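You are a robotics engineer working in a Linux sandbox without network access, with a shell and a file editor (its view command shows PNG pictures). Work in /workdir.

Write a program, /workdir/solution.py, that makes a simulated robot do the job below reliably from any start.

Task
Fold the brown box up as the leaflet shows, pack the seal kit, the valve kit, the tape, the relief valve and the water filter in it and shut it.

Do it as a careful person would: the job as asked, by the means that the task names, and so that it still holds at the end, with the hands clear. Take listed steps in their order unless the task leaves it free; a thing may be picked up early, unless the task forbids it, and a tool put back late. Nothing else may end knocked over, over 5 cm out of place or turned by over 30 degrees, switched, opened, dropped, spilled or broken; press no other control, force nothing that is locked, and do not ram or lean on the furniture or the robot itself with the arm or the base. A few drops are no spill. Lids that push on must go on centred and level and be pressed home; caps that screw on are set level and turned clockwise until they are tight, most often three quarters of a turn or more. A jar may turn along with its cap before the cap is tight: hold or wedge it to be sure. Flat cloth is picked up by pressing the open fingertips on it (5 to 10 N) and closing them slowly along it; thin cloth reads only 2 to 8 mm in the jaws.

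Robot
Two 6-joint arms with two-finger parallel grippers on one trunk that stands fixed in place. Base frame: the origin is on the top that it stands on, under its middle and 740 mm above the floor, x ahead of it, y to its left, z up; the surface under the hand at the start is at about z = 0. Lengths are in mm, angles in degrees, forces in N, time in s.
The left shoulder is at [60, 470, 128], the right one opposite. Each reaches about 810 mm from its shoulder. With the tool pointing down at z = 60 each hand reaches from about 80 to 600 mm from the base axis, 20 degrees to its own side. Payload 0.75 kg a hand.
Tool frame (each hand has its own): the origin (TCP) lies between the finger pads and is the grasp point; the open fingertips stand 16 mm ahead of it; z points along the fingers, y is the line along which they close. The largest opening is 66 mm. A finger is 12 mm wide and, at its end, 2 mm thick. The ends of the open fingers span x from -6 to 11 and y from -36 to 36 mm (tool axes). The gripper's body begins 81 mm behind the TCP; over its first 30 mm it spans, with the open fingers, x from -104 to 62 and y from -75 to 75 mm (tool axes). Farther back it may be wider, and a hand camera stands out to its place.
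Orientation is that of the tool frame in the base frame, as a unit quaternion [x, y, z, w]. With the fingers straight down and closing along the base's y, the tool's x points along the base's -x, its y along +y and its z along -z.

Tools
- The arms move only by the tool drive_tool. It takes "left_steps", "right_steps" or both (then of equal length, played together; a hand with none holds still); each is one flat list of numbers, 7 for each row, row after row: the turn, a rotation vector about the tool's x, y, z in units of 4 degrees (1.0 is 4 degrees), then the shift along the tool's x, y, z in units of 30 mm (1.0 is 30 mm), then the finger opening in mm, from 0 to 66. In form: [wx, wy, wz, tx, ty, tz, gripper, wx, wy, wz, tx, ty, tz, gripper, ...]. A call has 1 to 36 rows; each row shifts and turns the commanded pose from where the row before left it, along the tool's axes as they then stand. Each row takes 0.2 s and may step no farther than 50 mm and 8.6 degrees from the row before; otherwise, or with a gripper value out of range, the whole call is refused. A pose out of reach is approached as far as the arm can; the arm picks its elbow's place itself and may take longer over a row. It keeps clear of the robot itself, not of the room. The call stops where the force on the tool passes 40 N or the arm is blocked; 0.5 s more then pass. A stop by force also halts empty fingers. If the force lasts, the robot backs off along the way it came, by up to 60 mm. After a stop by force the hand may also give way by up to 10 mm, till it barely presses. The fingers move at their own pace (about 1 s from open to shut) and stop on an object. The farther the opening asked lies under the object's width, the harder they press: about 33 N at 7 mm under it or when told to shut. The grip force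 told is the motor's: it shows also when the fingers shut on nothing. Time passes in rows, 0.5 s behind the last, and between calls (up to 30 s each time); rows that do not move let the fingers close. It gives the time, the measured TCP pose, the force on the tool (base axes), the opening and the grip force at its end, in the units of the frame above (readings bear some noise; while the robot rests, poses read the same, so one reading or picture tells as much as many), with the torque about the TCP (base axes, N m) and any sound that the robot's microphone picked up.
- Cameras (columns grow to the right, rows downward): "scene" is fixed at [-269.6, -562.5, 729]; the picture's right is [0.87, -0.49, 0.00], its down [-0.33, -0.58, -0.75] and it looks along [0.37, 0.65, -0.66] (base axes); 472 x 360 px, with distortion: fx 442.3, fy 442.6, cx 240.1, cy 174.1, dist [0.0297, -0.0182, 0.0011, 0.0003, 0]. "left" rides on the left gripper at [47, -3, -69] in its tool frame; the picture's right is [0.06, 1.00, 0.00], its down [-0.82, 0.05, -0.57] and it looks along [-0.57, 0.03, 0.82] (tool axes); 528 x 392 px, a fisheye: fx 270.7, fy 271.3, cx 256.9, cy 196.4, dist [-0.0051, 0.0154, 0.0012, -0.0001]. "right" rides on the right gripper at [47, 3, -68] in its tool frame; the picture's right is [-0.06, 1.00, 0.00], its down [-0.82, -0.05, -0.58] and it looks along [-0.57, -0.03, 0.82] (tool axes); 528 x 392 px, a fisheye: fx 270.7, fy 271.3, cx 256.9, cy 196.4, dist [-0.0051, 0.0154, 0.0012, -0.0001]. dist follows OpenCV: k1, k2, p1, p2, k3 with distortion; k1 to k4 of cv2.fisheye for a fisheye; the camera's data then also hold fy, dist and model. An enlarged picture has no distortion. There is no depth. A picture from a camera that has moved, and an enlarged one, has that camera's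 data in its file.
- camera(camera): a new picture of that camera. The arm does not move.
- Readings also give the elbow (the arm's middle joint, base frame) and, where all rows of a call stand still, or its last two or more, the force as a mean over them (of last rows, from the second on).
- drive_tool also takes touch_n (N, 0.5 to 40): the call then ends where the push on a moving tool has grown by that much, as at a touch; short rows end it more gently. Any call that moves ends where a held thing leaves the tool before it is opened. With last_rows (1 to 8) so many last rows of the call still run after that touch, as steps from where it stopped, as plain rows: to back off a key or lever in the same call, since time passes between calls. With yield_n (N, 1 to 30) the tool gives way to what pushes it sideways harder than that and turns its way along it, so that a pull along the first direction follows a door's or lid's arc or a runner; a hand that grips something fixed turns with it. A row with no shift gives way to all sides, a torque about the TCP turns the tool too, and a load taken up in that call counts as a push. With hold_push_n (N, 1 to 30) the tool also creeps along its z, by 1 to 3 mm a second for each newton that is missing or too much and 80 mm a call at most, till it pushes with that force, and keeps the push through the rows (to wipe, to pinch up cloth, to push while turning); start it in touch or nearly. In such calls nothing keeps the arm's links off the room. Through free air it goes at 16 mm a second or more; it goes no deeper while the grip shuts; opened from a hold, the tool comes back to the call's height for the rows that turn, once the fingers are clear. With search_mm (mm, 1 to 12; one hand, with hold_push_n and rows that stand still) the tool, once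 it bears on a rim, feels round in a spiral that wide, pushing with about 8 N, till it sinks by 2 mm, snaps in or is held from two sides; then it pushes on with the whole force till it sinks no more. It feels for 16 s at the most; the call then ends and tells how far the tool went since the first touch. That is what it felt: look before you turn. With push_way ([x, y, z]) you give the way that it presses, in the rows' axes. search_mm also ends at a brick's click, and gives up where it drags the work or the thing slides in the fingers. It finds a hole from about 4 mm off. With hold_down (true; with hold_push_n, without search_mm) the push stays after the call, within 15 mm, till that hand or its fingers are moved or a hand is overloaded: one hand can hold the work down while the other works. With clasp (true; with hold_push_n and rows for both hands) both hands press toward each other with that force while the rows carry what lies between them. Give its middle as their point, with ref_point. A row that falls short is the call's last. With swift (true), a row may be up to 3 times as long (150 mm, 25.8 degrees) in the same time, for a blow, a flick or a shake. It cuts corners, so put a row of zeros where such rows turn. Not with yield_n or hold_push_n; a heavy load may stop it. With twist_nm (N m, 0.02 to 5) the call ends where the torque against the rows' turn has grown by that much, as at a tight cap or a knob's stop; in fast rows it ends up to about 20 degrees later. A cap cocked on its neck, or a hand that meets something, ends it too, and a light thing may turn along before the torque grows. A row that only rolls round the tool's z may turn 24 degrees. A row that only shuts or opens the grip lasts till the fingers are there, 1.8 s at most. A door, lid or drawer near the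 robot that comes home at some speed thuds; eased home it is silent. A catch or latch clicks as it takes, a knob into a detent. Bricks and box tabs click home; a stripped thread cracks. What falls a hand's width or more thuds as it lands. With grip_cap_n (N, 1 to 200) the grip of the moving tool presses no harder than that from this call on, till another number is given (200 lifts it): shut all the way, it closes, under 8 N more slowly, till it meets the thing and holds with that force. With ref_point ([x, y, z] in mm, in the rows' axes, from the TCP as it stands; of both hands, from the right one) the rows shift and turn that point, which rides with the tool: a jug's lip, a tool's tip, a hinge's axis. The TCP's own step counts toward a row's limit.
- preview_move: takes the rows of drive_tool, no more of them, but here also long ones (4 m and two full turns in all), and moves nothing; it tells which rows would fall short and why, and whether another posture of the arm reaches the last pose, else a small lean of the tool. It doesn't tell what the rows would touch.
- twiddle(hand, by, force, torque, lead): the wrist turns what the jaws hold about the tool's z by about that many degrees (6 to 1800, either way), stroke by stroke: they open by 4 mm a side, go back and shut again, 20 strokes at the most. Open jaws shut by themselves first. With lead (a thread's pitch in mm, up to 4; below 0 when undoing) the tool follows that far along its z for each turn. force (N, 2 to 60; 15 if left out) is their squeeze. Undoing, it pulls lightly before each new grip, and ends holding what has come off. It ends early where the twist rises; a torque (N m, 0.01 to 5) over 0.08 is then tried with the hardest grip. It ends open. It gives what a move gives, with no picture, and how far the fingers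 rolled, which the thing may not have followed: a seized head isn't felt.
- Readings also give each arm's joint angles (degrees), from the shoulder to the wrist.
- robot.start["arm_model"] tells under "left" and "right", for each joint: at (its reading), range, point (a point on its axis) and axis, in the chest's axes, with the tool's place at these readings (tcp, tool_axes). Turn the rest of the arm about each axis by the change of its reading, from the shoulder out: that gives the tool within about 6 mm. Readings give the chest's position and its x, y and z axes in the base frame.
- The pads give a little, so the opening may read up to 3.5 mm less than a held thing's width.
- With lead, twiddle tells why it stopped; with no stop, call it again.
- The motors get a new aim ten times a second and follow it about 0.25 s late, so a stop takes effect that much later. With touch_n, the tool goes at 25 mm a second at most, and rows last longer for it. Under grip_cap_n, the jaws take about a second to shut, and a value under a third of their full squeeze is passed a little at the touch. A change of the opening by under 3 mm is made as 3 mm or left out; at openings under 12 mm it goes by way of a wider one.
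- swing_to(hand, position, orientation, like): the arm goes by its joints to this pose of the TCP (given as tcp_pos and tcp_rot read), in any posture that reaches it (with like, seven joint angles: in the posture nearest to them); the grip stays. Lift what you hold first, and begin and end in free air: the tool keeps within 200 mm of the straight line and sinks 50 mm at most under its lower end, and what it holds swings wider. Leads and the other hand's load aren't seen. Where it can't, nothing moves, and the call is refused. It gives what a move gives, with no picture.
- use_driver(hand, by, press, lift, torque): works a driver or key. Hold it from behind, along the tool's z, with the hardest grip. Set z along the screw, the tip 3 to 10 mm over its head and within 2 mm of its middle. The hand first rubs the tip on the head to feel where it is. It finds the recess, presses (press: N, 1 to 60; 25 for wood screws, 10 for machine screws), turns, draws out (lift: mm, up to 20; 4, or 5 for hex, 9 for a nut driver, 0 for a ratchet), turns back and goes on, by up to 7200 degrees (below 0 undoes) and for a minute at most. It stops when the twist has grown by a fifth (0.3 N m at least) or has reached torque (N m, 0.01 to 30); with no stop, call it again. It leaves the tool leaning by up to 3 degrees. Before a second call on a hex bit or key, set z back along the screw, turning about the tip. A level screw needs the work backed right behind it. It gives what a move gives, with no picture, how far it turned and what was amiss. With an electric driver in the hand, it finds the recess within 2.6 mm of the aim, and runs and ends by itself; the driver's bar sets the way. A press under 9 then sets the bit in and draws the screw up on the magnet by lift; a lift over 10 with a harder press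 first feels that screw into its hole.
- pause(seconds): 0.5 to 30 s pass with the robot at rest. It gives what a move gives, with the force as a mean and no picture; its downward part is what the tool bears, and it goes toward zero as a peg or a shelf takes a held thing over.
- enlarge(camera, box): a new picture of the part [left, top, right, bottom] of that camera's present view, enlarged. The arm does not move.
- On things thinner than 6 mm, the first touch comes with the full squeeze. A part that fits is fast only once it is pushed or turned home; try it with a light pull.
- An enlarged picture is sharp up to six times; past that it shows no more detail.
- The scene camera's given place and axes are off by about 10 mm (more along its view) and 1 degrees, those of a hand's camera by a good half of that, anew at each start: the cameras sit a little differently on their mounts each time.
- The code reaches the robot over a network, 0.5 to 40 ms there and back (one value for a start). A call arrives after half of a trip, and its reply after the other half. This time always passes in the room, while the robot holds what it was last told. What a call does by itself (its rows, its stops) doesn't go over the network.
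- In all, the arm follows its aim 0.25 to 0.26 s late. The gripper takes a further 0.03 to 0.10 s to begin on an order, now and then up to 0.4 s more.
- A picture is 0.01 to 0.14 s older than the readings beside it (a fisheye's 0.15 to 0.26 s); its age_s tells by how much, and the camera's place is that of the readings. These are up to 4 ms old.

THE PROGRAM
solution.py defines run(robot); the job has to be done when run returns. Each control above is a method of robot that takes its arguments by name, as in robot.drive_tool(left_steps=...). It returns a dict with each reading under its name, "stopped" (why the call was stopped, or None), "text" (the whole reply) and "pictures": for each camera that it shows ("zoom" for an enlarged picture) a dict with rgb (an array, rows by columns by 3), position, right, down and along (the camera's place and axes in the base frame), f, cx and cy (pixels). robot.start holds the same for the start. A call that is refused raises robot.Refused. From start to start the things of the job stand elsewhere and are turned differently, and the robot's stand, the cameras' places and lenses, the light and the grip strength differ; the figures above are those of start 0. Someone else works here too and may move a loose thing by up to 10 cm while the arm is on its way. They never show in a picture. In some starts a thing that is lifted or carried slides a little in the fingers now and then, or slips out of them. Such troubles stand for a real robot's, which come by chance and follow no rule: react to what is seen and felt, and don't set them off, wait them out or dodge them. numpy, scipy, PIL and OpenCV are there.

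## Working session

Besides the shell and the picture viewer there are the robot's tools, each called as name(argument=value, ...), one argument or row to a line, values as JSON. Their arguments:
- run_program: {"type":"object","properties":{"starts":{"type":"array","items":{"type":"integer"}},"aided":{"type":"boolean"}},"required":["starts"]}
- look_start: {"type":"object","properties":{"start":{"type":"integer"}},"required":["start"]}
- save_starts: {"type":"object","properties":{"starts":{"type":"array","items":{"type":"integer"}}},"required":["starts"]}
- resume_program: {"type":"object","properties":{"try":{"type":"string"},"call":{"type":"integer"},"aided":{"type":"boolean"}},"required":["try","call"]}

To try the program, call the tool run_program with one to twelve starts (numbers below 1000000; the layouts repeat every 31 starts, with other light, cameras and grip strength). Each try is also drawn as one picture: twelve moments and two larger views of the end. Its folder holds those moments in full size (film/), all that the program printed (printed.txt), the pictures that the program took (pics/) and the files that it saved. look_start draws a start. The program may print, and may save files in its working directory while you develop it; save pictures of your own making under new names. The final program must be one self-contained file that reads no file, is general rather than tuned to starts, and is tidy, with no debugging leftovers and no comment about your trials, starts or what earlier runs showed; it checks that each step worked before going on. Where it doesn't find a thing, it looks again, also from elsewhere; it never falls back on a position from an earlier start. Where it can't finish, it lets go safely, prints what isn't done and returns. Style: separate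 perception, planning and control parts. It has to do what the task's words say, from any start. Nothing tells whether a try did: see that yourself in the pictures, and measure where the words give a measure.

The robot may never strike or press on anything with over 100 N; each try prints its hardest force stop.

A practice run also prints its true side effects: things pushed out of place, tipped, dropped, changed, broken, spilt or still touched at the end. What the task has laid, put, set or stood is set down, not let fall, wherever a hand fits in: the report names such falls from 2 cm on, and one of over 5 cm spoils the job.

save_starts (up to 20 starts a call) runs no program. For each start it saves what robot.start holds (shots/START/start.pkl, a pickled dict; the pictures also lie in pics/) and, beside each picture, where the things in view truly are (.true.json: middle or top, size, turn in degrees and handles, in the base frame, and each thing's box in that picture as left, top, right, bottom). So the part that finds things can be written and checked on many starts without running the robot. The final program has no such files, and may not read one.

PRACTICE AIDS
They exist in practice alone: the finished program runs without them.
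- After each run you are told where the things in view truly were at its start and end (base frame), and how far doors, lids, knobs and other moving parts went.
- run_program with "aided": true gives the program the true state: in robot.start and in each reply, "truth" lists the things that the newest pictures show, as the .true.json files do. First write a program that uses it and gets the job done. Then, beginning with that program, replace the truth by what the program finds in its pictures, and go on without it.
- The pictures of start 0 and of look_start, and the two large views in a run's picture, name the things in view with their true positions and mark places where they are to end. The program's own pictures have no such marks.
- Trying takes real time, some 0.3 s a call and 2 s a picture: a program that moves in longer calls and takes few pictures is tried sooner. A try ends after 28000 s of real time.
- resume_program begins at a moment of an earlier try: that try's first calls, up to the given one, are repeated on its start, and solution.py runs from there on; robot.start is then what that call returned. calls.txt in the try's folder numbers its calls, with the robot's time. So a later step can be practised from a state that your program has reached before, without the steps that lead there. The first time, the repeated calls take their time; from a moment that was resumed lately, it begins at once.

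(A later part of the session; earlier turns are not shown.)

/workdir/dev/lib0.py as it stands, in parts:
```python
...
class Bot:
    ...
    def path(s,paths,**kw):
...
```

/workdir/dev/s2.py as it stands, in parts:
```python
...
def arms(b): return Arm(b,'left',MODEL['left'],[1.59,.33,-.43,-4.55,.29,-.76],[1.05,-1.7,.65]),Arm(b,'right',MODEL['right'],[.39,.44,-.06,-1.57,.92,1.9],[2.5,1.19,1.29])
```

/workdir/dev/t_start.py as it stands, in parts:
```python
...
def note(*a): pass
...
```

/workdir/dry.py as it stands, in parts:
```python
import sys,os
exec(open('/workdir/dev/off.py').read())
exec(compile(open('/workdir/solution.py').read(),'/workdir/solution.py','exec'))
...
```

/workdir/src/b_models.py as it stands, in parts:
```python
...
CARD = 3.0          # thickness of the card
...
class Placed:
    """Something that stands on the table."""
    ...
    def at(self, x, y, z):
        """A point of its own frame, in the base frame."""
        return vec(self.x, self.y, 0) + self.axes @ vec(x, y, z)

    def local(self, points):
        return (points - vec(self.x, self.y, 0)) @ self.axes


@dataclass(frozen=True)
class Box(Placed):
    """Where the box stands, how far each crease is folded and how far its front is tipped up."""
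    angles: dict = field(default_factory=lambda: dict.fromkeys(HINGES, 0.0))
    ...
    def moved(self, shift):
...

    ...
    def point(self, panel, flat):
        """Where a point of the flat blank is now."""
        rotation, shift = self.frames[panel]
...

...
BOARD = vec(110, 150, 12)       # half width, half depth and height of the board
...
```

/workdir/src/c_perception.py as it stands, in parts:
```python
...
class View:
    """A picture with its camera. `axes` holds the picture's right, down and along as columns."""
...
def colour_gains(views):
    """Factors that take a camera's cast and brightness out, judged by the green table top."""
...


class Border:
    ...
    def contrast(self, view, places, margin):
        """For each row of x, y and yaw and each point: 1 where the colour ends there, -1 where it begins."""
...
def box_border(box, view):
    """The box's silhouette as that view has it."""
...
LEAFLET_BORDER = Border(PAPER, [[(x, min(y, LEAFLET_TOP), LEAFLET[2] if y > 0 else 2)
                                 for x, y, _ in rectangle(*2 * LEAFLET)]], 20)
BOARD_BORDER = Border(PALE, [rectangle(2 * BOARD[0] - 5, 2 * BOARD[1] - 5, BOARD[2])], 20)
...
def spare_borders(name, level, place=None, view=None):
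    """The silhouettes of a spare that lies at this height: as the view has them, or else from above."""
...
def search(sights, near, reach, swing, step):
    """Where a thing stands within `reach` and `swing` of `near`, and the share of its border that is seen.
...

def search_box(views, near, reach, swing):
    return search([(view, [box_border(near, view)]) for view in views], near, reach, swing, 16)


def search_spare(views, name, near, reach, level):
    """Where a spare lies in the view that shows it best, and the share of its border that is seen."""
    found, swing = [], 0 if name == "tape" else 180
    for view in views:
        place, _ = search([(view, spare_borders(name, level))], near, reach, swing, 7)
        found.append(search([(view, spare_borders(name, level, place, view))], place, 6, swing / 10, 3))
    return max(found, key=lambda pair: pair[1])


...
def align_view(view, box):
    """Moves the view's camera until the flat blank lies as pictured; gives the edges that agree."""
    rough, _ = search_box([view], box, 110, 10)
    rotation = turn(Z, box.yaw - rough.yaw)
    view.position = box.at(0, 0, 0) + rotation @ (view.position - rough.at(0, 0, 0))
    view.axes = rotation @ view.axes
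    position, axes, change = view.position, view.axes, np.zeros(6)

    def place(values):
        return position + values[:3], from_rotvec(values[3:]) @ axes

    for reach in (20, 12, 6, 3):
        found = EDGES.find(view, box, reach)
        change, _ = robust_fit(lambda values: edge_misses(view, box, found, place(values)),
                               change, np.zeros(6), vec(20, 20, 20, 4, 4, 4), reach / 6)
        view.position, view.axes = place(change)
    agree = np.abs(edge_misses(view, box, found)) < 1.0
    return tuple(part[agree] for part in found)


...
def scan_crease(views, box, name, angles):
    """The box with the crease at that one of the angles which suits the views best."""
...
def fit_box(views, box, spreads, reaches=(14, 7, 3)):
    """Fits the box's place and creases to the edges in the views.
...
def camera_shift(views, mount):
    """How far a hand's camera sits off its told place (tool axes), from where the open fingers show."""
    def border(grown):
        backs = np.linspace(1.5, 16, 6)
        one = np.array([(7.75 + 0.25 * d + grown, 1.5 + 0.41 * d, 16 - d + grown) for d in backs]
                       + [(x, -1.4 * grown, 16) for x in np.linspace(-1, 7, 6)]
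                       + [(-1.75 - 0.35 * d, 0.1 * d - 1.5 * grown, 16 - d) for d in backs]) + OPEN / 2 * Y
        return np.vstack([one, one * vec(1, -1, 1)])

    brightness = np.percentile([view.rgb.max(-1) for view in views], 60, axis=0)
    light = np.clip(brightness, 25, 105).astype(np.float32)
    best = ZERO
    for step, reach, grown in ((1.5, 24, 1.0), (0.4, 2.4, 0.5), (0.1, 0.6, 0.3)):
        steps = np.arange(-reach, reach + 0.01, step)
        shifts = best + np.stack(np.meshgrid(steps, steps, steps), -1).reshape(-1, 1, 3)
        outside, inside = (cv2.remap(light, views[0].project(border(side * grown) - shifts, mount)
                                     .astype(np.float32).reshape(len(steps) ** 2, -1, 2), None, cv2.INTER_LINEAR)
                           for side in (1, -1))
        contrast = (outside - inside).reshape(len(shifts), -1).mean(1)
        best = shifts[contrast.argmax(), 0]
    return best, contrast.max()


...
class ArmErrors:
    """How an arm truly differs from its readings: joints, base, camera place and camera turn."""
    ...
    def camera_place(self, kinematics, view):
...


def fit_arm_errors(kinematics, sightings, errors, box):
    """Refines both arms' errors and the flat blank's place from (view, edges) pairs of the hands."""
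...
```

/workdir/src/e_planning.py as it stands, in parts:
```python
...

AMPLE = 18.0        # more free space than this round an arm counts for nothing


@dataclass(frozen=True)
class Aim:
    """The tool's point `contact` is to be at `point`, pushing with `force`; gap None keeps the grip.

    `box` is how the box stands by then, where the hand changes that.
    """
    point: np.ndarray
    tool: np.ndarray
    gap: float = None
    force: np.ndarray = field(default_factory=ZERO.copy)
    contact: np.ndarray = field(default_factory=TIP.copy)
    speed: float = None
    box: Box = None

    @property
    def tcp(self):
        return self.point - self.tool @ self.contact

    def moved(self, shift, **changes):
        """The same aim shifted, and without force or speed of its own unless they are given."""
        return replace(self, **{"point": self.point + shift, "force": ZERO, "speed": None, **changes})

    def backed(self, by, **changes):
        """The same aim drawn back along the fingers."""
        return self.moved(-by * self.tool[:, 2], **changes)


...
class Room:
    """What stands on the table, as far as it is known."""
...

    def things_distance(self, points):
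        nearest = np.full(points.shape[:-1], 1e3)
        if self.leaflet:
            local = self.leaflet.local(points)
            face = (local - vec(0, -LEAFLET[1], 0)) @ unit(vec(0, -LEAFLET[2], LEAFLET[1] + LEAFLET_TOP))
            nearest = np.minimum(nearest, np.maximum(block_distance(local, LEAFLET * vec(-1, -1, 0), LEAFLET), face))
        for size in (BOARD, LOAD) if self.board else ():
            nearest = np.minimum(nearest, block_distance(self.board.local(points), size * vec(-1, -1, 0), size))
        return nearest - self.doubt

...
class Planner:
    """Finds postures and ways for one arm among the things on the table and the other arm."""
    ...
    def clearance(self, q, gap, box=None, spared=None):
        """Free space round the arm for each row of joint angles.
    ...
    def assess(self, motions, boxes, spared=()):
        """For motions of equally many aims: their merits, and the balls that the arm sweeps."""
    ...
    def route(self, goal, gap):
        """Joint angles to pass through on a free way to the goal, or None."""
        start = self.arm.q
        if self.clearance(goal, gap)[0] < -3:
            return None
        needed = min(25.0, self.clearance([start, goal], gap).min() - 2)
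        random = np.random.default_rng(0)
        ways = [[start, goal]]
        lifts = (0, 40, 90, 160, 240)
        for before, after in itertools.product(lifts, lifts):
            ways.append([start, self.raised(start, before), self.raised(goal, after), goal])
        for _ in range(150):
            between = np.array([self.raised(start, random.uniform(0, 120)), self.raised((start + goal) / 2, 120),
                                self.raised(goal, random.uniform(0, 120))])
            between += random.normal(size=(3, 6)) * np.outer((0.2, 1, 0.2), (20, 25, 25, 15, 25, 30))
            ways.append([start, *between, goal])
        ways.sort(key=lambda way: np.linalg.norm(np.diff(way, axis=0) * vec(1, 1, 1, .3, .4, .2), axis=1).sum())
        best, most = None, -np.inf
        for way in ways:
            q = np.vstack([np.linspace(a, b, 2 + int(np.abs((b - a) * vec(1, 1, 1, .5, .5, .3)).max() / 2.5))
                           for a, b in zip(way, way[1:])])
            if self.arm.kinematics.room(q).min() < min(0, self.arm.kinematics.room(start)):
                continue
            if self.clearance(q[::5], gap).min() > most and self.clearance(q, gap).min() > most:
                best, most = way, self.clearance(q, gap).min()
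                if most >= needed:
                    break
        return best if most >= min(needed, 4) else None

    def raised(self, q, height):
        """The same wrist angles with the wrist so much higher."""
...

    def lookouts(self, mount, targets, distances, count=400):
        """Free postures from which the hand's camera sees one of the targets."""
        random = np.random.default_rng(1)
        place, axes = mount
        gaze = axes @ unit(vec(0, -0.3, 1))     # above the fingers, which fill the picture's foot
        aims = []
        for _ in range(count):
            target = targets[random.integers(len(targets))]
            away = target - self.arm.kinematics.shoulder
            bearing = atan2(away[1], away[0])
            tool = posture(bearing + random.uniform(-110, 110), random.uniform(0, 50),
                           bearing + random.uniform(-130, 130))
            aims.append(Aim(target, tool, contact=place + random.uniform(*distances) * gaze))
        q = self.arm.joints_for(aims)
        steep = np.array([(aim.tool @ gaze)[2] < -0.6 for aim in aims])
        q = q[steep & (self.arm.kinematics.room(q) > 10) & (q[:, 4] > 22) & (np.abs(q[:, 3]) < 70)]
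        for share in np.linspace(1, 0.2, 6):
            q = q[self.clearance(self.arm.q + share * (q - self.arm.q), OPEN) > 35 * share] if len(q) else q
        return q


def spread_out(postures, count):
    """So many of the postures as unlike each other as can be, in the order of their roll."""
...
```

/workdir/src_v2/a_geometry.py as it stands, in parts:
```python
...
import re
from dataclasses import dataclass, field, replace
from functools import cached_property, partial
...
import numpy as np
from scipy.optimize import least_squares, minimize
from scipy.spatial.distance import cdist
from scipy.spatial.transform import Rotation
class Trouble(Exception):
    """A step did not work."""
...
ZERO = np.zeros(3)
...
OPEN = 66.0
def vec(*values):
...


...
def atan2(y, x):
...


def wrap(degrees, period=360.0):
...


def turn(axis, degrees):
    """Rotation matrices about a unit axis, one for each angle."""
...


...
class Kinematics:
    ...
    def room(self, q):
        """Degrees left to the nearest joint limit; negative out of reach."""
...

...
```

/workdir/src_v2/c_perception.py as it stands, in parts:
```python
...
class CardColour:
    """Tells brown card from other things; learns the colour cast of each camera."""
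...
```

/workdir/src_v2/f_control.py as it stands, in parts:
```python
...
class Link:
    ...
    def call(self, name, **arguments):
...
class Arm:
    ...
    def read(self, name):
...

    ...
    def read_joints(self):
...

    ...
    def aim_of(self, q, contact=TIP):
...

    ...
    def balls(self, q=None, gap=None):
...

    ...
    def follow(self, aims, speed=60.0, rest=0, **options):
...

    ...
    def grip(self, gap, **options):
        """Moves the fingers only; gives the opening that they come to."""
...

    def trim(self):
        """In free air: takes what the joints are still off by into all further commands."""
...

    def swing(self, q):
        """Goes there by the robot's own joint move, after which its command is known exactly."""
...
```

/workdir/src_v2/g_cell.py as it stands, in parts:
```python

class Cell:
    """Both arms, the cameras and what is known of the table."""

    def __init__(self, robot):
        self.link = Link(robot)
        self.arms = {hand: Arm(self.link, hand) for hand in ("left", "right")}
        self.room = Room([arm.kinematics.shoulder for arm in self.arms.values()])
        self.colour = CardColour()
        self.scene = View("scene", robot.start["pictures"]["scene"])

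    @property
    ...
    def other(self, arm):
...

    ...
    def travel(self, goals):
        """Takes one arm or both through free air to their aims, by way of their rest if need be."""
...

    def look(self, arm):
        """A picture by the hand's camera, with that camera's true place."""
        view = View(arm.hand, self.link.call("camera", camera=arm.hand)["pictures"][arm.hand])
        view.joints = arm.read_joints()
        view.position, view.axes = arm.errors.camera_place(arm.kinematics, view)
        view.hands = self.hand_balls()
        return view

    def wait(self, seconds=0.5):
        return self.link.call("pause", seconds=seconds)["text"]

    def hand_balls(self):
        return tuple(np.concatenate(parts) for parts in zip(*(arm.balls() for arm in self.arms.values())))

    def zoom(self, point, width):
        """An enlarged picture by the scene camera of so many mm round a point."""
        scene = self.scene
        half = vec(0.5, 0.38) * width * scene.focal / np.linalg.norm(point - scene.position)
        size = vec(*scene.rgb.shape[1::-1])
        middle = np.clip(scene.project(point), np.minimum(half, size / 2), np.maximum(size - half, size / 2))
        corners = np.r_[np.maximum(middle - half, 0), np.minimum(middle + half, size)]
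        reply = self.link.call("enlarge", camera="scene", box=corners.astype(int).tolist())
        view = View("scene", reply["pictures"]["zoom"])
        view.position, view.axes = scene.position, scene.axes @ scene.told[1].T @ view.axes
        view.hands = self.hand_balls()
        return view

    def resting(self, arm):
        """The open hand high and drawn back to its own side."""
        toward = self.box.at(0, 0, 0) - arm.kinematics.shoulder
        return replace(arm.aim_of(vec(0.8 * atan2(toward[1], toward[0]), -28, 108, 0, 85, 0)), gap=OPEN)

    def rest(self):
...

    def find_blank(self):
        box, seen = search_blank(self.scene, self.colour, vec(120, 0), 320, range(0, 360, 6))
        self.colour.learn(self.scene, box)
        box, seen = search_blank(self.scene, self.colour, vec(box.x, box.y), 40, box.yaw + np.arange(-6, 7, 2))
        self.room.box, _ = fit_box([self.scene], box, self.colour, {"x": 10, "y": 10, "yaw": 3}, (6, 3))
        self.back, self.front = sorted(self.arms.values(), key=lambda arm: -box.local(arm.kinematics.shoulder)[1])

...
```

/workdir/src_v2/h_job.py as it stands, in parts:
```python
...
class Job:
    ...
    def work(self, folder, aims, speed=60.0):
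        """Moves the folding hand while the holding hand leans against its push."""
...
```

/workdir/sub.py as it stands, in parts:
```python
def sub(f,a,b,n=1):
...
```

View /tmp/m.png

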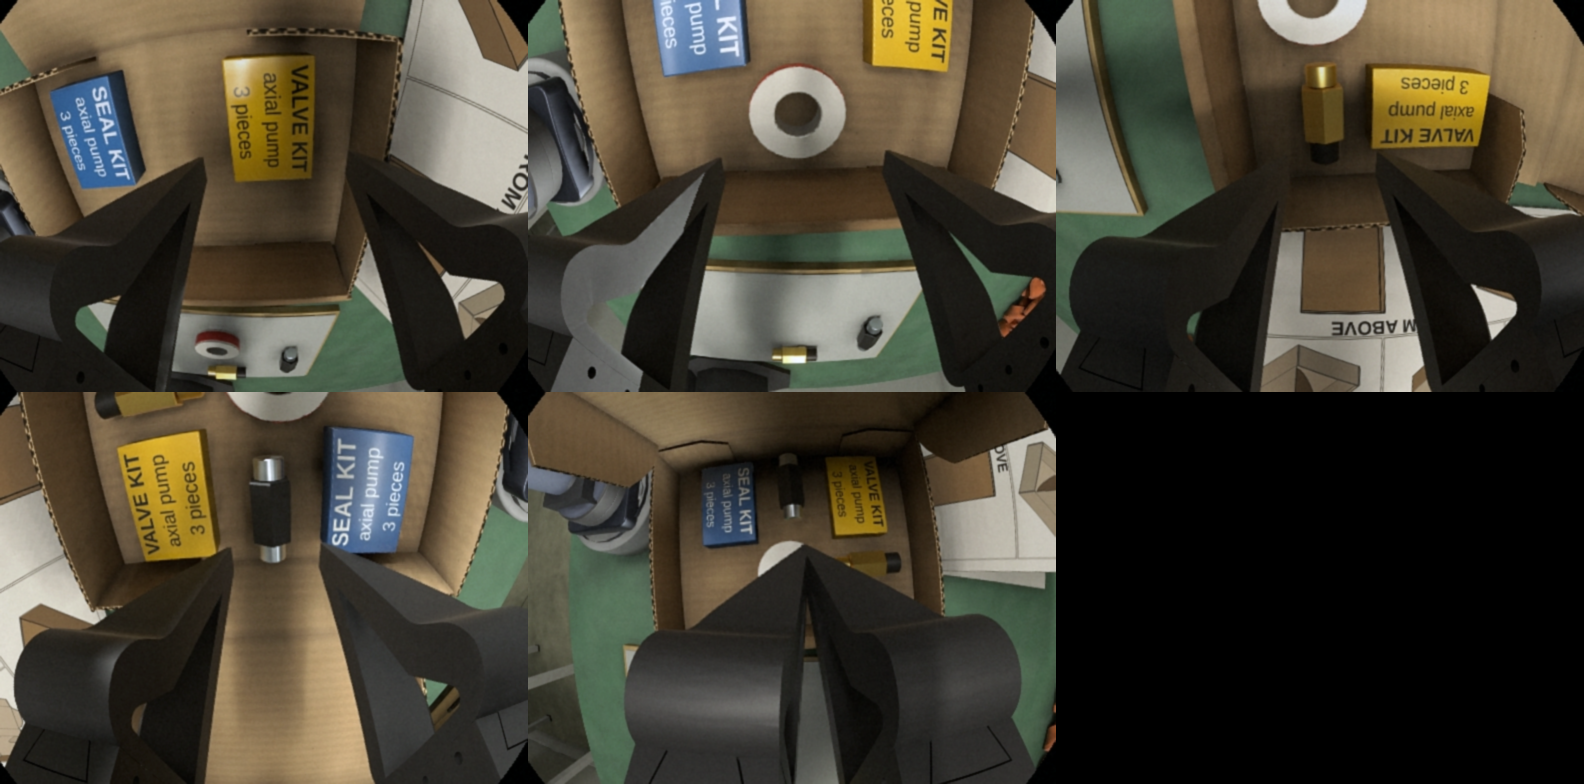

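```bash
cd /workdir && cat > /tmp/ed.py <<'EOF'
import sys; sys.path.insert(0,'/workdir')
from sub import sub
f='src/g_cell.py'
sub('src/c_perception.py','''def search_box(views, near, reach, swing):
    return search([(view, [box_border(near, view)]) for view in views], near, reach, swing, 16)''','''def search_box(views, near, reach, swing, step=16):
    return search([(view, [box_border(near, view)]) for view in views], near, reach, swing, step)''')
sub('src/b_models.py','''        return (points - vec(self.x, self.y, 0)) @ self.axes
''','''        return (points - vec(self.x, self.y, 0)) @ self.axes

    def off(self, other, period=360.0):
        """How far it stands from another place; a degree counts as two mm."""
        return np.linalg.norm([self.x - other.x, self.y - other.y, 2 * wrap(self.yaw - other.yaw, period)])
''')
sub(f,'''        self.room = Room([arm.kinematics.shoulder for arm in self.arms.values()])
        self.colour = CardColour()
        self.scene = View("scene", robot.start["pictures"]["scene"])
''','''        self.back, self.front = self.arms.values()      # the arms at the box's lid and at its front wall
        self.room = Room([arm.kinematics.shoulder for arm in self.arms.values()], Box(*MIDDLE))
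        self.gains = dict.fromkeys(("scene", *self.arms), 1.0)
        self.scene = self.view("scene", robot.start["pictures"]["scene"])
        self.balance([self.scene])
''')
sub(f,'''class Cell:''','''MIDDLE = (120.0, 0.0, 0.0)      # of the part of the table that the hands reach


class Cell:''')
sub(f,'''    def look(self, arm):
        """A picture by the hand's camera, with that camera's true place."""
        view = View(arm.hand, self.link.call("camera", camera=arm.hand)["pictures"][arm.hand])
        view.joints = arm.read_joints()
        view.position, view.axes = arm.errors.camera_place(arm.kinematics, view)
        view.hands = self.hand_balls()
        return view

    def wait(self, seconds=0.5):
        return self.link.call("pause", seconds=seconds)["text"]

    def hand_balls(self):
        return tuple(np.concatenate(parts) for parts in zip(*(arm.balls() for arm in self.arms.values())))
''','''    def wait(self, seconds=0.5):
        return self.link.call("pause", seconds=seconds)["text"]

    def view(self, camera, picture=None):
        picture = picture or self.link.call("camera", camera=camera)["pictures"][camera]
        view = View(camera, picture, self.gains[camera])
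        view.hands = tuple(np.concatenate(parts) for parts in zip(*(arm.balls() for arm in self.arms.values())))
        return view

    def balance(self, views):
        """Learns the colour cast of the camera that took these views."""
        gains = colour_gains(views)
        self.gains[views[0].camera] *= gains
        for view in views:
            view.rgb *= gains

    def look(self, arm):
        """A picture by the hand's camera, with that camera's true place."""
        view = self.view(arm.hand)
        view.joints = arm.read_joints()
        view.position, view.axes = arm.errors.camera_place(arm.kinematics, view)
        return view
''')
sub(f,'''        view = View("scene", reply["pictures"]["zoom"])''','''        view = self.view("scene", reply["pictures"]["zoom"])''')
sub(f,'''@ view.axes
        view.hands = self.hand_balls()
''','''@ view.axes
''')
s=open('/workdir/'+f).read(); a=s.index('    def find_blank')
s=s[:a]+'''    def let_go(self):
        """Takes the push off both hands, loosens their grip and draws them back from the work."""
        for arm in self.arms.values():
            with suppress(Trouble):
                arm.load = None
                arm.follow([arm.aim.moved(ZERO, gap=None)])
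                arm.grip(min(OPEN, arm.read("finger_gap") + 16), grip_cap_n=200)
                if arm.aim.point[2] < 200:
                    ways = [[arm.aim.backed(by, gap=None), arm.aim.backed(by).moved((60 - by) * Z, gap=None)]
                            for by in (45, 20, 0)]
                    arm.follow(ways[self.assess(arm, ways, spared=None)[0].argmax()])

    def survey(self):
        """Looks for blank, leaflet and board in the scene picture; tells whether all are seen."""
        box, share = search_box([self.scene], Box(*MIDDLE), 300, 180)
        if share < 0.2:
            return False
        self.room.box, _ = fit_box([self.scene], box, {"x": 5, "y": 5, "yaw": 2}, (3,))
        self.back, self.front = sorted(self.arms.values(), key=lambda arm: -box.local(arm.kinematics.shoulder)[1])
        return self.find_furniture([self.scene])

    def find_furniture(self, views):
        """The leaflet faces the blank from its right; the board may lie anywhere."""
        beside = Placed(*self.box.at(350, -110, 0)[:2], self.box.yaw - 90)
        found = (search([(view, [LEAFLET_BORDER]) for view in views], beside, 240, 50, 20),
                 search([(view, [BOARD_BORDER]) for view in views], Placed(*MIDDLE), 380, 90, 20))
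        self.room.leaflet, self.room.board = (place if share > 0.22 else None for place, share in found)
        return bool(self.room.leaflet and self.room.board)

    def view_blank(self):
        """Pictures of the flat blank from several postures of both arms."""
        postures = []
        for arm, end in ((self.back, 1), (self.front, -1)):
            targets = [self.box.at(x, end * y, 0) for x in (-110, 0, 110) for y in (-30, 60, 130)]
            postures.append(spread_out(Planner(arm, self.room).lookouts(targets, (170, 260), 900), 5))
        views = []
        for pair in zip(*postures):
            goals = {arm: arm.aim_of(q) for arm, q in zip((self.back, self.front), pair)}
            crowded = Planner(self.back, self.room, self.front.balls(pair[1])).clearance(pair[0], OPEN)[0] < 40
            for lookers in ([[arm] for arm in goals] if crowded else [goals]):
                with suppress(Trouble):
                    self.travel({arm: goals[arm] if arm in lookers else self.resting(arm) for arm in goals})
                    self.wait()
                    views += [self.look(arm) for arm in lookers]
        return views

    def calibrate(self, views):
        """Learns the errors of arms and hand cameras from the flat blank; tells whether all fits."""
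        errors, sightings = {}, []
        for hand, arm in self.arms.items():
            own = [view for view in views if view.camera == hand]
            if len(own) < 3:
                return False
            self.balance(own)
            errors[hand] = ArmErrors(np.r_[np.zeros(9), camera_shift(own, arm.mount), ZERO])
            for view in own:
                view.position, view.axes = errors[hand].camera_place(arm.kinematics, view)
                edges = align_view(view, self.box)
                if len(edges[0]) > 40:
                    sightings.append((view, edges))
            if sum(view.camera == hand for view, _ in sightings) < 3:
                return False
        errors, box, miss = fit_arm_errors({hand: arm.kinematics for hand, arm in self.arms.items()},
                                           sightings, errors, self.box)
        note("calib", [len(edges[0]) for _, edges in sightings], round(miss, 2))
        if miss > 0.6:
            return False
        self.room.box = box
        for hand, arm in self.arms.items():
            arm.errors = errors[hand]
            arm.swing(arm.q)
        return True

    def get_ready(self):
        """Finds the things on the table and calibrates all cameras; looks anew where that fails."""
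        for _ in range(4):
            self.room.doubt = 25.0
            seen, before = self.survey(), self.scene
            for arm in self.arms.values():
                arm.swing(Planner(arm, self.room).raised(arm.q, 30))
            self.rest()
            views = self.view_blank() if seen else []
            self.rest()
            self.scene = self.view("scene")
            if seen and self.relocated([self.scene]).off(self.box) < 8 and self.calibrate(views):
                align_view(self.scene, self.box)
                before.position, before.axes = self.scene.position, self.scene.axes
                self.room.doubt = 0.0
                if self.find_furniture([before, self.scene]):
                    return
        raise Trouble("the blank, the leaflet and the board are not all seen")

    def relocated(self, views):
        """The box where its silhouette is, if that is plainly not where it was taken to be."""
        found, share = search_box(views, self.box, 110, 35)
        return found if share > max(0.1, 1.4 * search_box(views, self.box, 2, 1, 2)[1] + 0.03) else self.box

    def measure(self, doubtful=(), loose=(), slack=5.0):
        """Looks with all cameras where the box is. `doubtful` creases may stand at any angle."""
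        self.wait()
        views = [self.look(arm) for arm in self.arms.values()] + [self.zoom(self.box.at(0, 30, 30), 560)]
        box = self.relocated(views)
        for name in doubtful:
            box = scan_crease(views, box, name, range(0, 121, 4))
        spreads = {"x": slack, "y": slack, "yaw": slack / 2.5, **dict.fromkeys([*doubtful, *loose], 5.0)}
        self.room.box, _ = fit_box(views, box, spreads)

    def approach(self, goals, loose=()):
        """Travels to aims at the box and makes sure that it has stayed in its place meanwhile."""
        planned = self.box
        self.travel(goals)
        self.measure([], loose)
        if self.box.off(planned) > 12:
            raise Trouble("the box is not where it was")
        for arm in goals:
            arm.trim()

    def spot_spare(self, name, views, near, reach):
        """The spare where these views show it, or None."""
        place, share = search_spare(views, name, near, reach, self.room.level(near))
        if self.room.level(place) != self.room.level(near):
            place, share = search_spare(views, name, place, 20, self.room.level(place))
        note("spot", name, views[0].camera, round(place.x), round(place.y), round(place.yaw), round(float(share), 2))
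        return place if share > 0.48 else None

    def find_spare(self, name):
        """Looks for a spare on the board, then from above on board, box and table."""
        arm, board = self.front, self.room.board
        place = self.spot_spare(name, [self.zoom(board.at(0, 0, 0), 560)], board, 190)
        shoulder = arm.kinematics.shoulder
        bearing = atan2(*(board.at(0, 0, 0) - shoulder)[1::-1])
        around = [Placed(*(shoulder + 330 * turn(Z, bearing + by) @ X)[:2], 0) for by in (40, 0, -40, 80)]
        for near in (board, self.box, *around, board):
            if place:
                break
            with suppress(Trouble):
                postures = Planner(arm, self.room, self.back.balls()).lookouts([near.at(0, 0, 0)], (230, 290), 200)
                self.travel({arm: replace(arm.aim_of(spread_out(postures, 1)[0]), gap=OPEN)})
                self.wait()
                place = self.spot_spare(name, [self.look(arm)], near, 190)
        if not place:
            raise Trouble(f"the {name} is nowhere to be seen")
        return place
'''
open('/workdir/'+f,'w').write(s)
sub('src/c_perception.py','    return best, contrast.max()','    return best')
sub('src/c_perception.py','''        place, _ = search([(view, spare_borders(name, level))], near, reach, swing, 7)''','''        place, _ = search([(view, spare_borders(name, level))], Placed(near.x, near.y, 0), reach, swing, 7)''')
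sub('src/a_geometry.py','from dataclasses','from contextlib import suppress\nfrom dataclasses')
sub('src/a_geometry.py','from scipy.optimize import least_squares, minimize\n','')
f='src/e_planning.py'
sub(f,'def lookouts(self, mount, targets, distances, count=400):','def lookouts(self, targets, distances, count):')
sub(f,'''        random = np.random.default_rng(1)
        place, axes = mount
''','''        place, axes = self.arm.mount
''')
sub(f,'''        random = np.random.default_rng(0)
''','')
s=open('/workdir/'+f).read().replace('random.uniform','RANDOM.uniform').replace('random.normal','RANDOM.normal').replace('random.integers','RANDOM.integers')
s=s.replace('''counts for nothing
''','''counts for nothing
RANDOM = np.random.default_rng(0)
''')
open('/workdir/'+f,'w').write(s)
sub(f,'''        for share in np.linspace(1, 0.2, 6):
            q = q[self.clearance(self.arm.q + share * (q - self.arm.q), OPEN) > 35 * share] if len(q) else q
        return q
''','''        if not len(q) or self.clearance(q, OPEN).max() <= 35:
            raise Trouble(f"the {self.arm.hand} hand has nowhere to look from")
        return q[self.clearance(q, OPEN) > 35]
''')
sub(f,'''    def things_distance(self''','''    def holds(self, place):
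        """Whether a place lies within the walls of the box."""
        return (np.abs(self.box.local(place.at(0, 0, 0))[:2]) < (95, 72)).all()

    def level(self, place):
        """The height of what a thing at this place lies on."""
        on_board = (np.abs(self.board.local(place.at(0, 0, 0))) < BOARD).all()
        return CARD if self.holds(place) else BOARD[2] * on_board

    def things_distance(self''')
sub(f,'    box: Box = None\n    leaflet','    box: Box\n    leaflet')
EOF
python3 /tmp/ed.py; grep -n "minimize\|least_squares" src/*.py; cat dry.py dryall.sh
```

```text
import sys,os
exec(open('/workdir/dev/off.py').read())
exec(compile(open('/workdir/solution.py').read(),'/workdir/solution.py','exec'))
_d='/tmp/dry'+os.environ.get('D',''); os.makedirs(_d,exist_ok=True); os.chdir(_d)
class R:
    class Refused(Exception): pass
    def __init__(s,st):
        s.start=st; s.r=dict(st); s.K={h:Kinematics(st['arm_model'][h],vec(*st['chest position'])) for h in('left','right')}; s.c={}
    def put(s,h,p,Rm,q=None):
        K=s.K[h]; s.c[h]=p,Rm; q=K.inverse(p,Rm,np.array(q or s.r[h+'_joint angles'])[K.REAL_JOINTS]*K.signs); q=q+Arm.SAG*(K.weight_levers(q)@Arm.WEIGHTS); p,Rm=K.forward(q)
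        s.r[h+'_tcp_pos']=list(p); s.r[h+'_tcp_rot']=list(Rotation.from_matrix(Rm).as_quat()); s.r[h+'_joint angles']=list(np.insert(q*K.signs,2,0))
    def out(s,t=0): s.r['time']+=t+.5; return dict(s.r,text='click click',stopped=None)
    def drive_tool(s,**k):
        n=0
        for h in('left','right'):
            for i,w in enumerate(np.reshape(k.get(h+'_steps',[]),(-1,7))):
                assert np.linalg.norm(w[:3])*4<8.6 and np.linalg.norm(w[3:6])*30<50
                p,Rm=s.c[h]; s.put(h,p+Rm@w[3:6]*30,Rm@from_rotvec(w[:3]*4)); s.r[h+'_finger_gap']=max(w[6],MING[0]); n=i+1
        return s.out(n*.2)
    def swing_to(s,hand,position,orientation,like=None):
        s.put(hand,np.array(position),Rotation.from_quat(orientation).as_matrix(),like); return s.out(1)
    def pause(s,**k): return s.out()
    def camera(s,camera): return {'pictures':s.start['pictures']}
    def enlarge(s,**k): return {'pictures':{'zoom':s.start['pictures']['scene']}}
def _cal(c): c.room.box=true_box()
Cell.calibrate=_cal
checkpoint=lambda c,n: note('CHECKPOINT',n,round(c.link.readings['time']))
DRY=True
MING=[5.5]; _pack=Job.pack
def _dpack(s,n): MING[0]=SPARES[n].size[1]; _pack(s,n); MING[0]=0
Job.pack=_dpack
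for n in sys.argv[1:]:
    st,tr=shot(n); st['truth']=list(tr.values()); T.clear(); open('out.txt','w'); run(R(st))
    print('==',n,''.join(l[:200] for l in open('out.txt') if ' #' not in l or os.environ.get('V'))[-int(os.environ.get('L',1500)):])
#!/bin/bash
# dry-runs the given layouts (default all) and prints, per layout, the best pair merits, berths and any exception
cd /workdir; all=(${@:-$(seq 0 30)}); h=$(( (${#all[@]}+1)/2 ))
(D=a L=99999 python3 dry.py ${all[@]:0:$h} > /tmp/a.txt & D=b L=99999 python3 dry.py ${all[@]:$h} > /tmp/b.txt; wait)
cat /tmp/a.txt /tmp/b.txt | awk '/^==/{printf "\n%s:",$2} /^pair|^slide|^merit/{if($2>-50&&$2<'${M:-11}')printf " %s@%s",$2,s} /^CHECK/{s=$2} /^berth/{if($NF<14)printf " b%s",$NF} /^EXC/{printf " %s",substr($0,1,200)}' | grep -v ':$'; echo
```

```bash
cd /workdir && for r in 045_start17 045_start4 045_start2 051_start17; do grep -E "^(grip|held|slid)" runs/$r/out.txt | sed -E 's/^(\w+) +#([0-9]+).* g([0-9]+) .*/\1\2:\3/' | tr '\n' ' '; echo; done; grep -E "^meas|CHECK" runs/045_start4/out.txt | cut -c1-110 | head -36; grep -v "^  !" runs/053_start17/out.txt | cut -c1-125 | tail -19
```

```text
held71:0 slide 17.2 grip82:2 slid83:2 held120:0 grip131:2 held134:3 grip146:2 held149:2 grip161:2 held164:2 grip177:2 held180:3 slide 16.7 grip191:2 slid192:2 slide 11.1 grip234:2 slid235:2 grip284:2 held286:2 grip303:2 held305:2 grip320:2 held322:2 
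held60:0 slide 17.1 grip71:2 slid72:2 held109:0 grip120:2 held123:3 grip135:3 held138:3 grip150:2 held153:2 grip165:2 held168:3 slide 17.2 grip213:2 slid214:2 grip265:2 held267:2 grip284:2 held286:2 grip301:2 held303:2 
held57:0 slide 17.2 grip68:2 slid69:2 held106:0 grip117:2 held120:3 grip132:2 held135:2 grip147:2 held150:2 grip162:2 held165:2 slide 17.2 grip210:2 slid211:2 grip260:2 held262:2 grip277:2 held279:2 grip294:2 held296:2 
grip293:2 held295:2 grip313:2 held315:2 grip331:2 held333:2 held435:0 
CHECKPOINT cal call 30 t 57.9 [56 180 6] 
meas #36 t66 [ 0.  -1.1  0. ]
meas #44 t76 [ 0.7 -0.9 -0.2] rs 7/8
meas #52 t85 [ 0.2 -1.5  0.3] rs 20/22
meas #65 t104 [ 0.1 -1.6  0.3] rs 78/93
CHECKPOINT s0 call 67 t 107.7 [54 179 7] rs=93 rbe=-38 rfe=-38
meas #78 t124 [ 0.3 -2.7  0.2] rs 94/93
CHECKPOINT s1 call 79 t 125.2 [173 213 0] rs=93 rbe=-38 rfe=-38
meas #85 t134 [ 0.4 -1.6  0.2]
meas #93 t143 [ 0.5 -2.  -0.7] ls 7/7
meas #101 t152 [ 0.6 -2.4 -0.7] ls 21/22
meas #114 t171 [-0.2 -2.5 -0.6] ls 94/93
CHECKPOINT s2 call 116 t 174.4 [171 213 0] rs=93 rbe=-37 rfe=-38 ls=93 lbe=-38 lfe=-38
meas #130 t209 [ 0.3 -1.3 -0. ] lfe 94/84 ls 95/91
CHECKPOINT s3 call 131 t 210.3 [154 208 5] rs=93 rbe~-37 rfe=-37 ls=91 lbe=-38 lfe=84
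meas #145 t246 [ 0.7 -1.9  0.1] lbe -1/90 ls 89/92
CHECKPOINT s4 call 146 t 246.9 [153 208 5] rs~93 rbe~-37 rfe=-37 ls=92 lbe=90 lfe=84
meas #160 t282 [ 0.8 -1.5  0. ] rbe 80/90 rs 89/92
CHECKPOINT s5 call 161 t 283.6 [153 207 5] rs=92 rbe=90 rfe=-37 ls~92 lbe=90 lfe=84
meas #175 t319 [ 0.7 -2.6  0.3] rfe 83/88 rs 87/90
CHECKPOINT s6 call 176 t 320.3 [155 206 4] rs=90 rbe=90 rfe=88 ls=92 lbe=90 lfe=84
meas #183 t332 [-0.3 -1.7  0.3]
meas #191 t345 [-0.  -1.7  0.1] front 2/0
meas #199 t358 [-1.  -0.9 -0. ] front 11/8
meas #207 t369 [ 0.4 -1.3  0.3] front 45/40
CHECKPOINT s7 call 209 t 372.2 [155 207 4] front=40 rim=11 inner=1 rs=90 rbe=90 rfe=89 ls~92 lbe=90 lfe=84
meas #220 t388 [-2.3 -1.8 -0.8] rs 86/92
CHECKPOINT s8 call 221 t 388.9 [202 29 -2] front=39 rim=10 inner~1 rs=92 rbe=90 rfe=89 ls~92 lbe=90 lfe~84
meas #228 t397 [-2.9 -3.1 -0.9] front 47/41
CHECKPOINT s9 call 241 t 422.0 [202 31 -2] front=90 rim=80 inner=100 rs=91 rbe=90 rfe=90 ls~92 lbe=90 lfe=90
meas #246 t427 [-2.8 -2.2 -1. ]
meas #261 t457 [-0.4 -4.7 -0.6] back 50/0 lid 1/8
CHECKPOINT s10 call 262 t 458.5 [203 38 -3 t3] front=90 rim=80 inner=101 lid=8 flap=2 rs=91 rbe~90 rfe=90 ls=9
meas #279 t496 [ 0.  -0.5  0.8] lw 98/54 back 49/0 lid -2/6
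CHECKPOINT s11 call 280 t 497.4 [213 34 -6 t2] front=90 rim=80 inner=101 lid~6 flap~-6 rs=91 rbe=90 rfe=90 ls=
meas #297 t538 [-0.7 -1.1 -2. ] rw 87/63 back 46/0 lid -1/4
part   #421 l (1.7 76.1 190.9) e(1.7 -3.4 6.4) F(-1 5 -1) g0 [158 29 3] rim=80 inner=99 back~28 lid=11 flap=64 rw=93 lw=95
[ 0.4  0.4 -0.3 -0.2 -0.9  0.2]
part   #422 l (0.4 23.2 148.8) e(0.4 -2.9 5.5) F(-1 5 -0) g0 [158 29 3] rim=80 inner=99 back=90 lid=32 flap=64 rw=93 lw=95
[ 0.3  0.2 -0.6  0.1 -1.2  0.1]
part   #423 l (-0.4 10.4 103.1) e(-0.4 -1.0 -0.3) F(1 -0 4) g0 [158 30 3] rim=80 inner=99 back=90 lid=57 flap=63 rw=93 lw=95
[ 0.2  0.2 -0.4 -0.  -1.5  0.3]
part   #424 l (-0.4 9.9 91.7) e(-0.4 -1.2 1.1) F(1 -1 4) g0 [158 30 3] rim=80 inner=99 back=90 lid=64 flap=63 rw=93 lw=95
[ 0.2  0.1 -0.5 -0.1 -1.5  0.3]
meas #429 t790 [-1.3 -0.2  0.8] lid 65/64 flap 62/63
low    #429 l (-1.2 8.4 90.8) e(-0.5 -1.0 0.2) F(1 -0 4) g0 [158 30 3] rim=80 inner=99 back=90 lid=64 flap=63 rw=93 lw=95
tucked #431 r (1.9 -62.5 92.4) e(1.9 -0.9 -1.3) F(-1 -11 -1) g50 [158 30 3] rim=80 inner=99 back=85 lid=72 flap=106 rw=93 lw=
in     #433 r (3.2 -69.6 65.7) e(3.2 1.2 1.7) F(2 4 -0) g50 [158 34 3] rim=80 inner=99 back=87 lid=86 flap=92 rw=93 lw=94
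left   #435 r (0.9 -101.2 79.5) e(0.9 -0.4 0.5) F(2 6 -1) g50 [158 34 3] rim=80 inner=99 back=87 lid=86 flap=92 rw=93 lw=94
home   #437 l (-0.8 3.2 53.8) e(-0.1 1.7 -2.3) F(1 -6 10) g0 [158 34 3] rim=80 inner=99 back=88 lid=95 flap=85 rw=93 lw=94
held   #438 l (-1.1 3.4 53.7) e(-0.3 1.9 -2.4) F(0 -4 10) g0 [158 34 3] rim=80 inner=99 back=88 lid=95 flap=85 rw=93 lw=94
off    #440 l (-2.0 1.5 136.2) e(-1.3 -0.1 0.1) F(2 -2 -3) g0 [158 34 3] rim=80 inner=99 back=88 lid=95 flap=85 rw=93 lw=94
later  #442 l (-2.2 -0.3 141.0) e(-1.5 -1.8 4.9) F(1 -3 -1) g0 [158 34 3] rim=80 inner=99 back=88 lid=95 flap=85 rw=93 lw=94
CHECKPOINT s20 call 443 t 832.7 [158 34 3] rim=80 inner=99 back=88 lid=95 flap=85 rw=93 lw=94
real 133 cpu 1 [158 34 3] rim=80 inner=99 back=88 lid=95 flap=85 rw=93 lw=94
```

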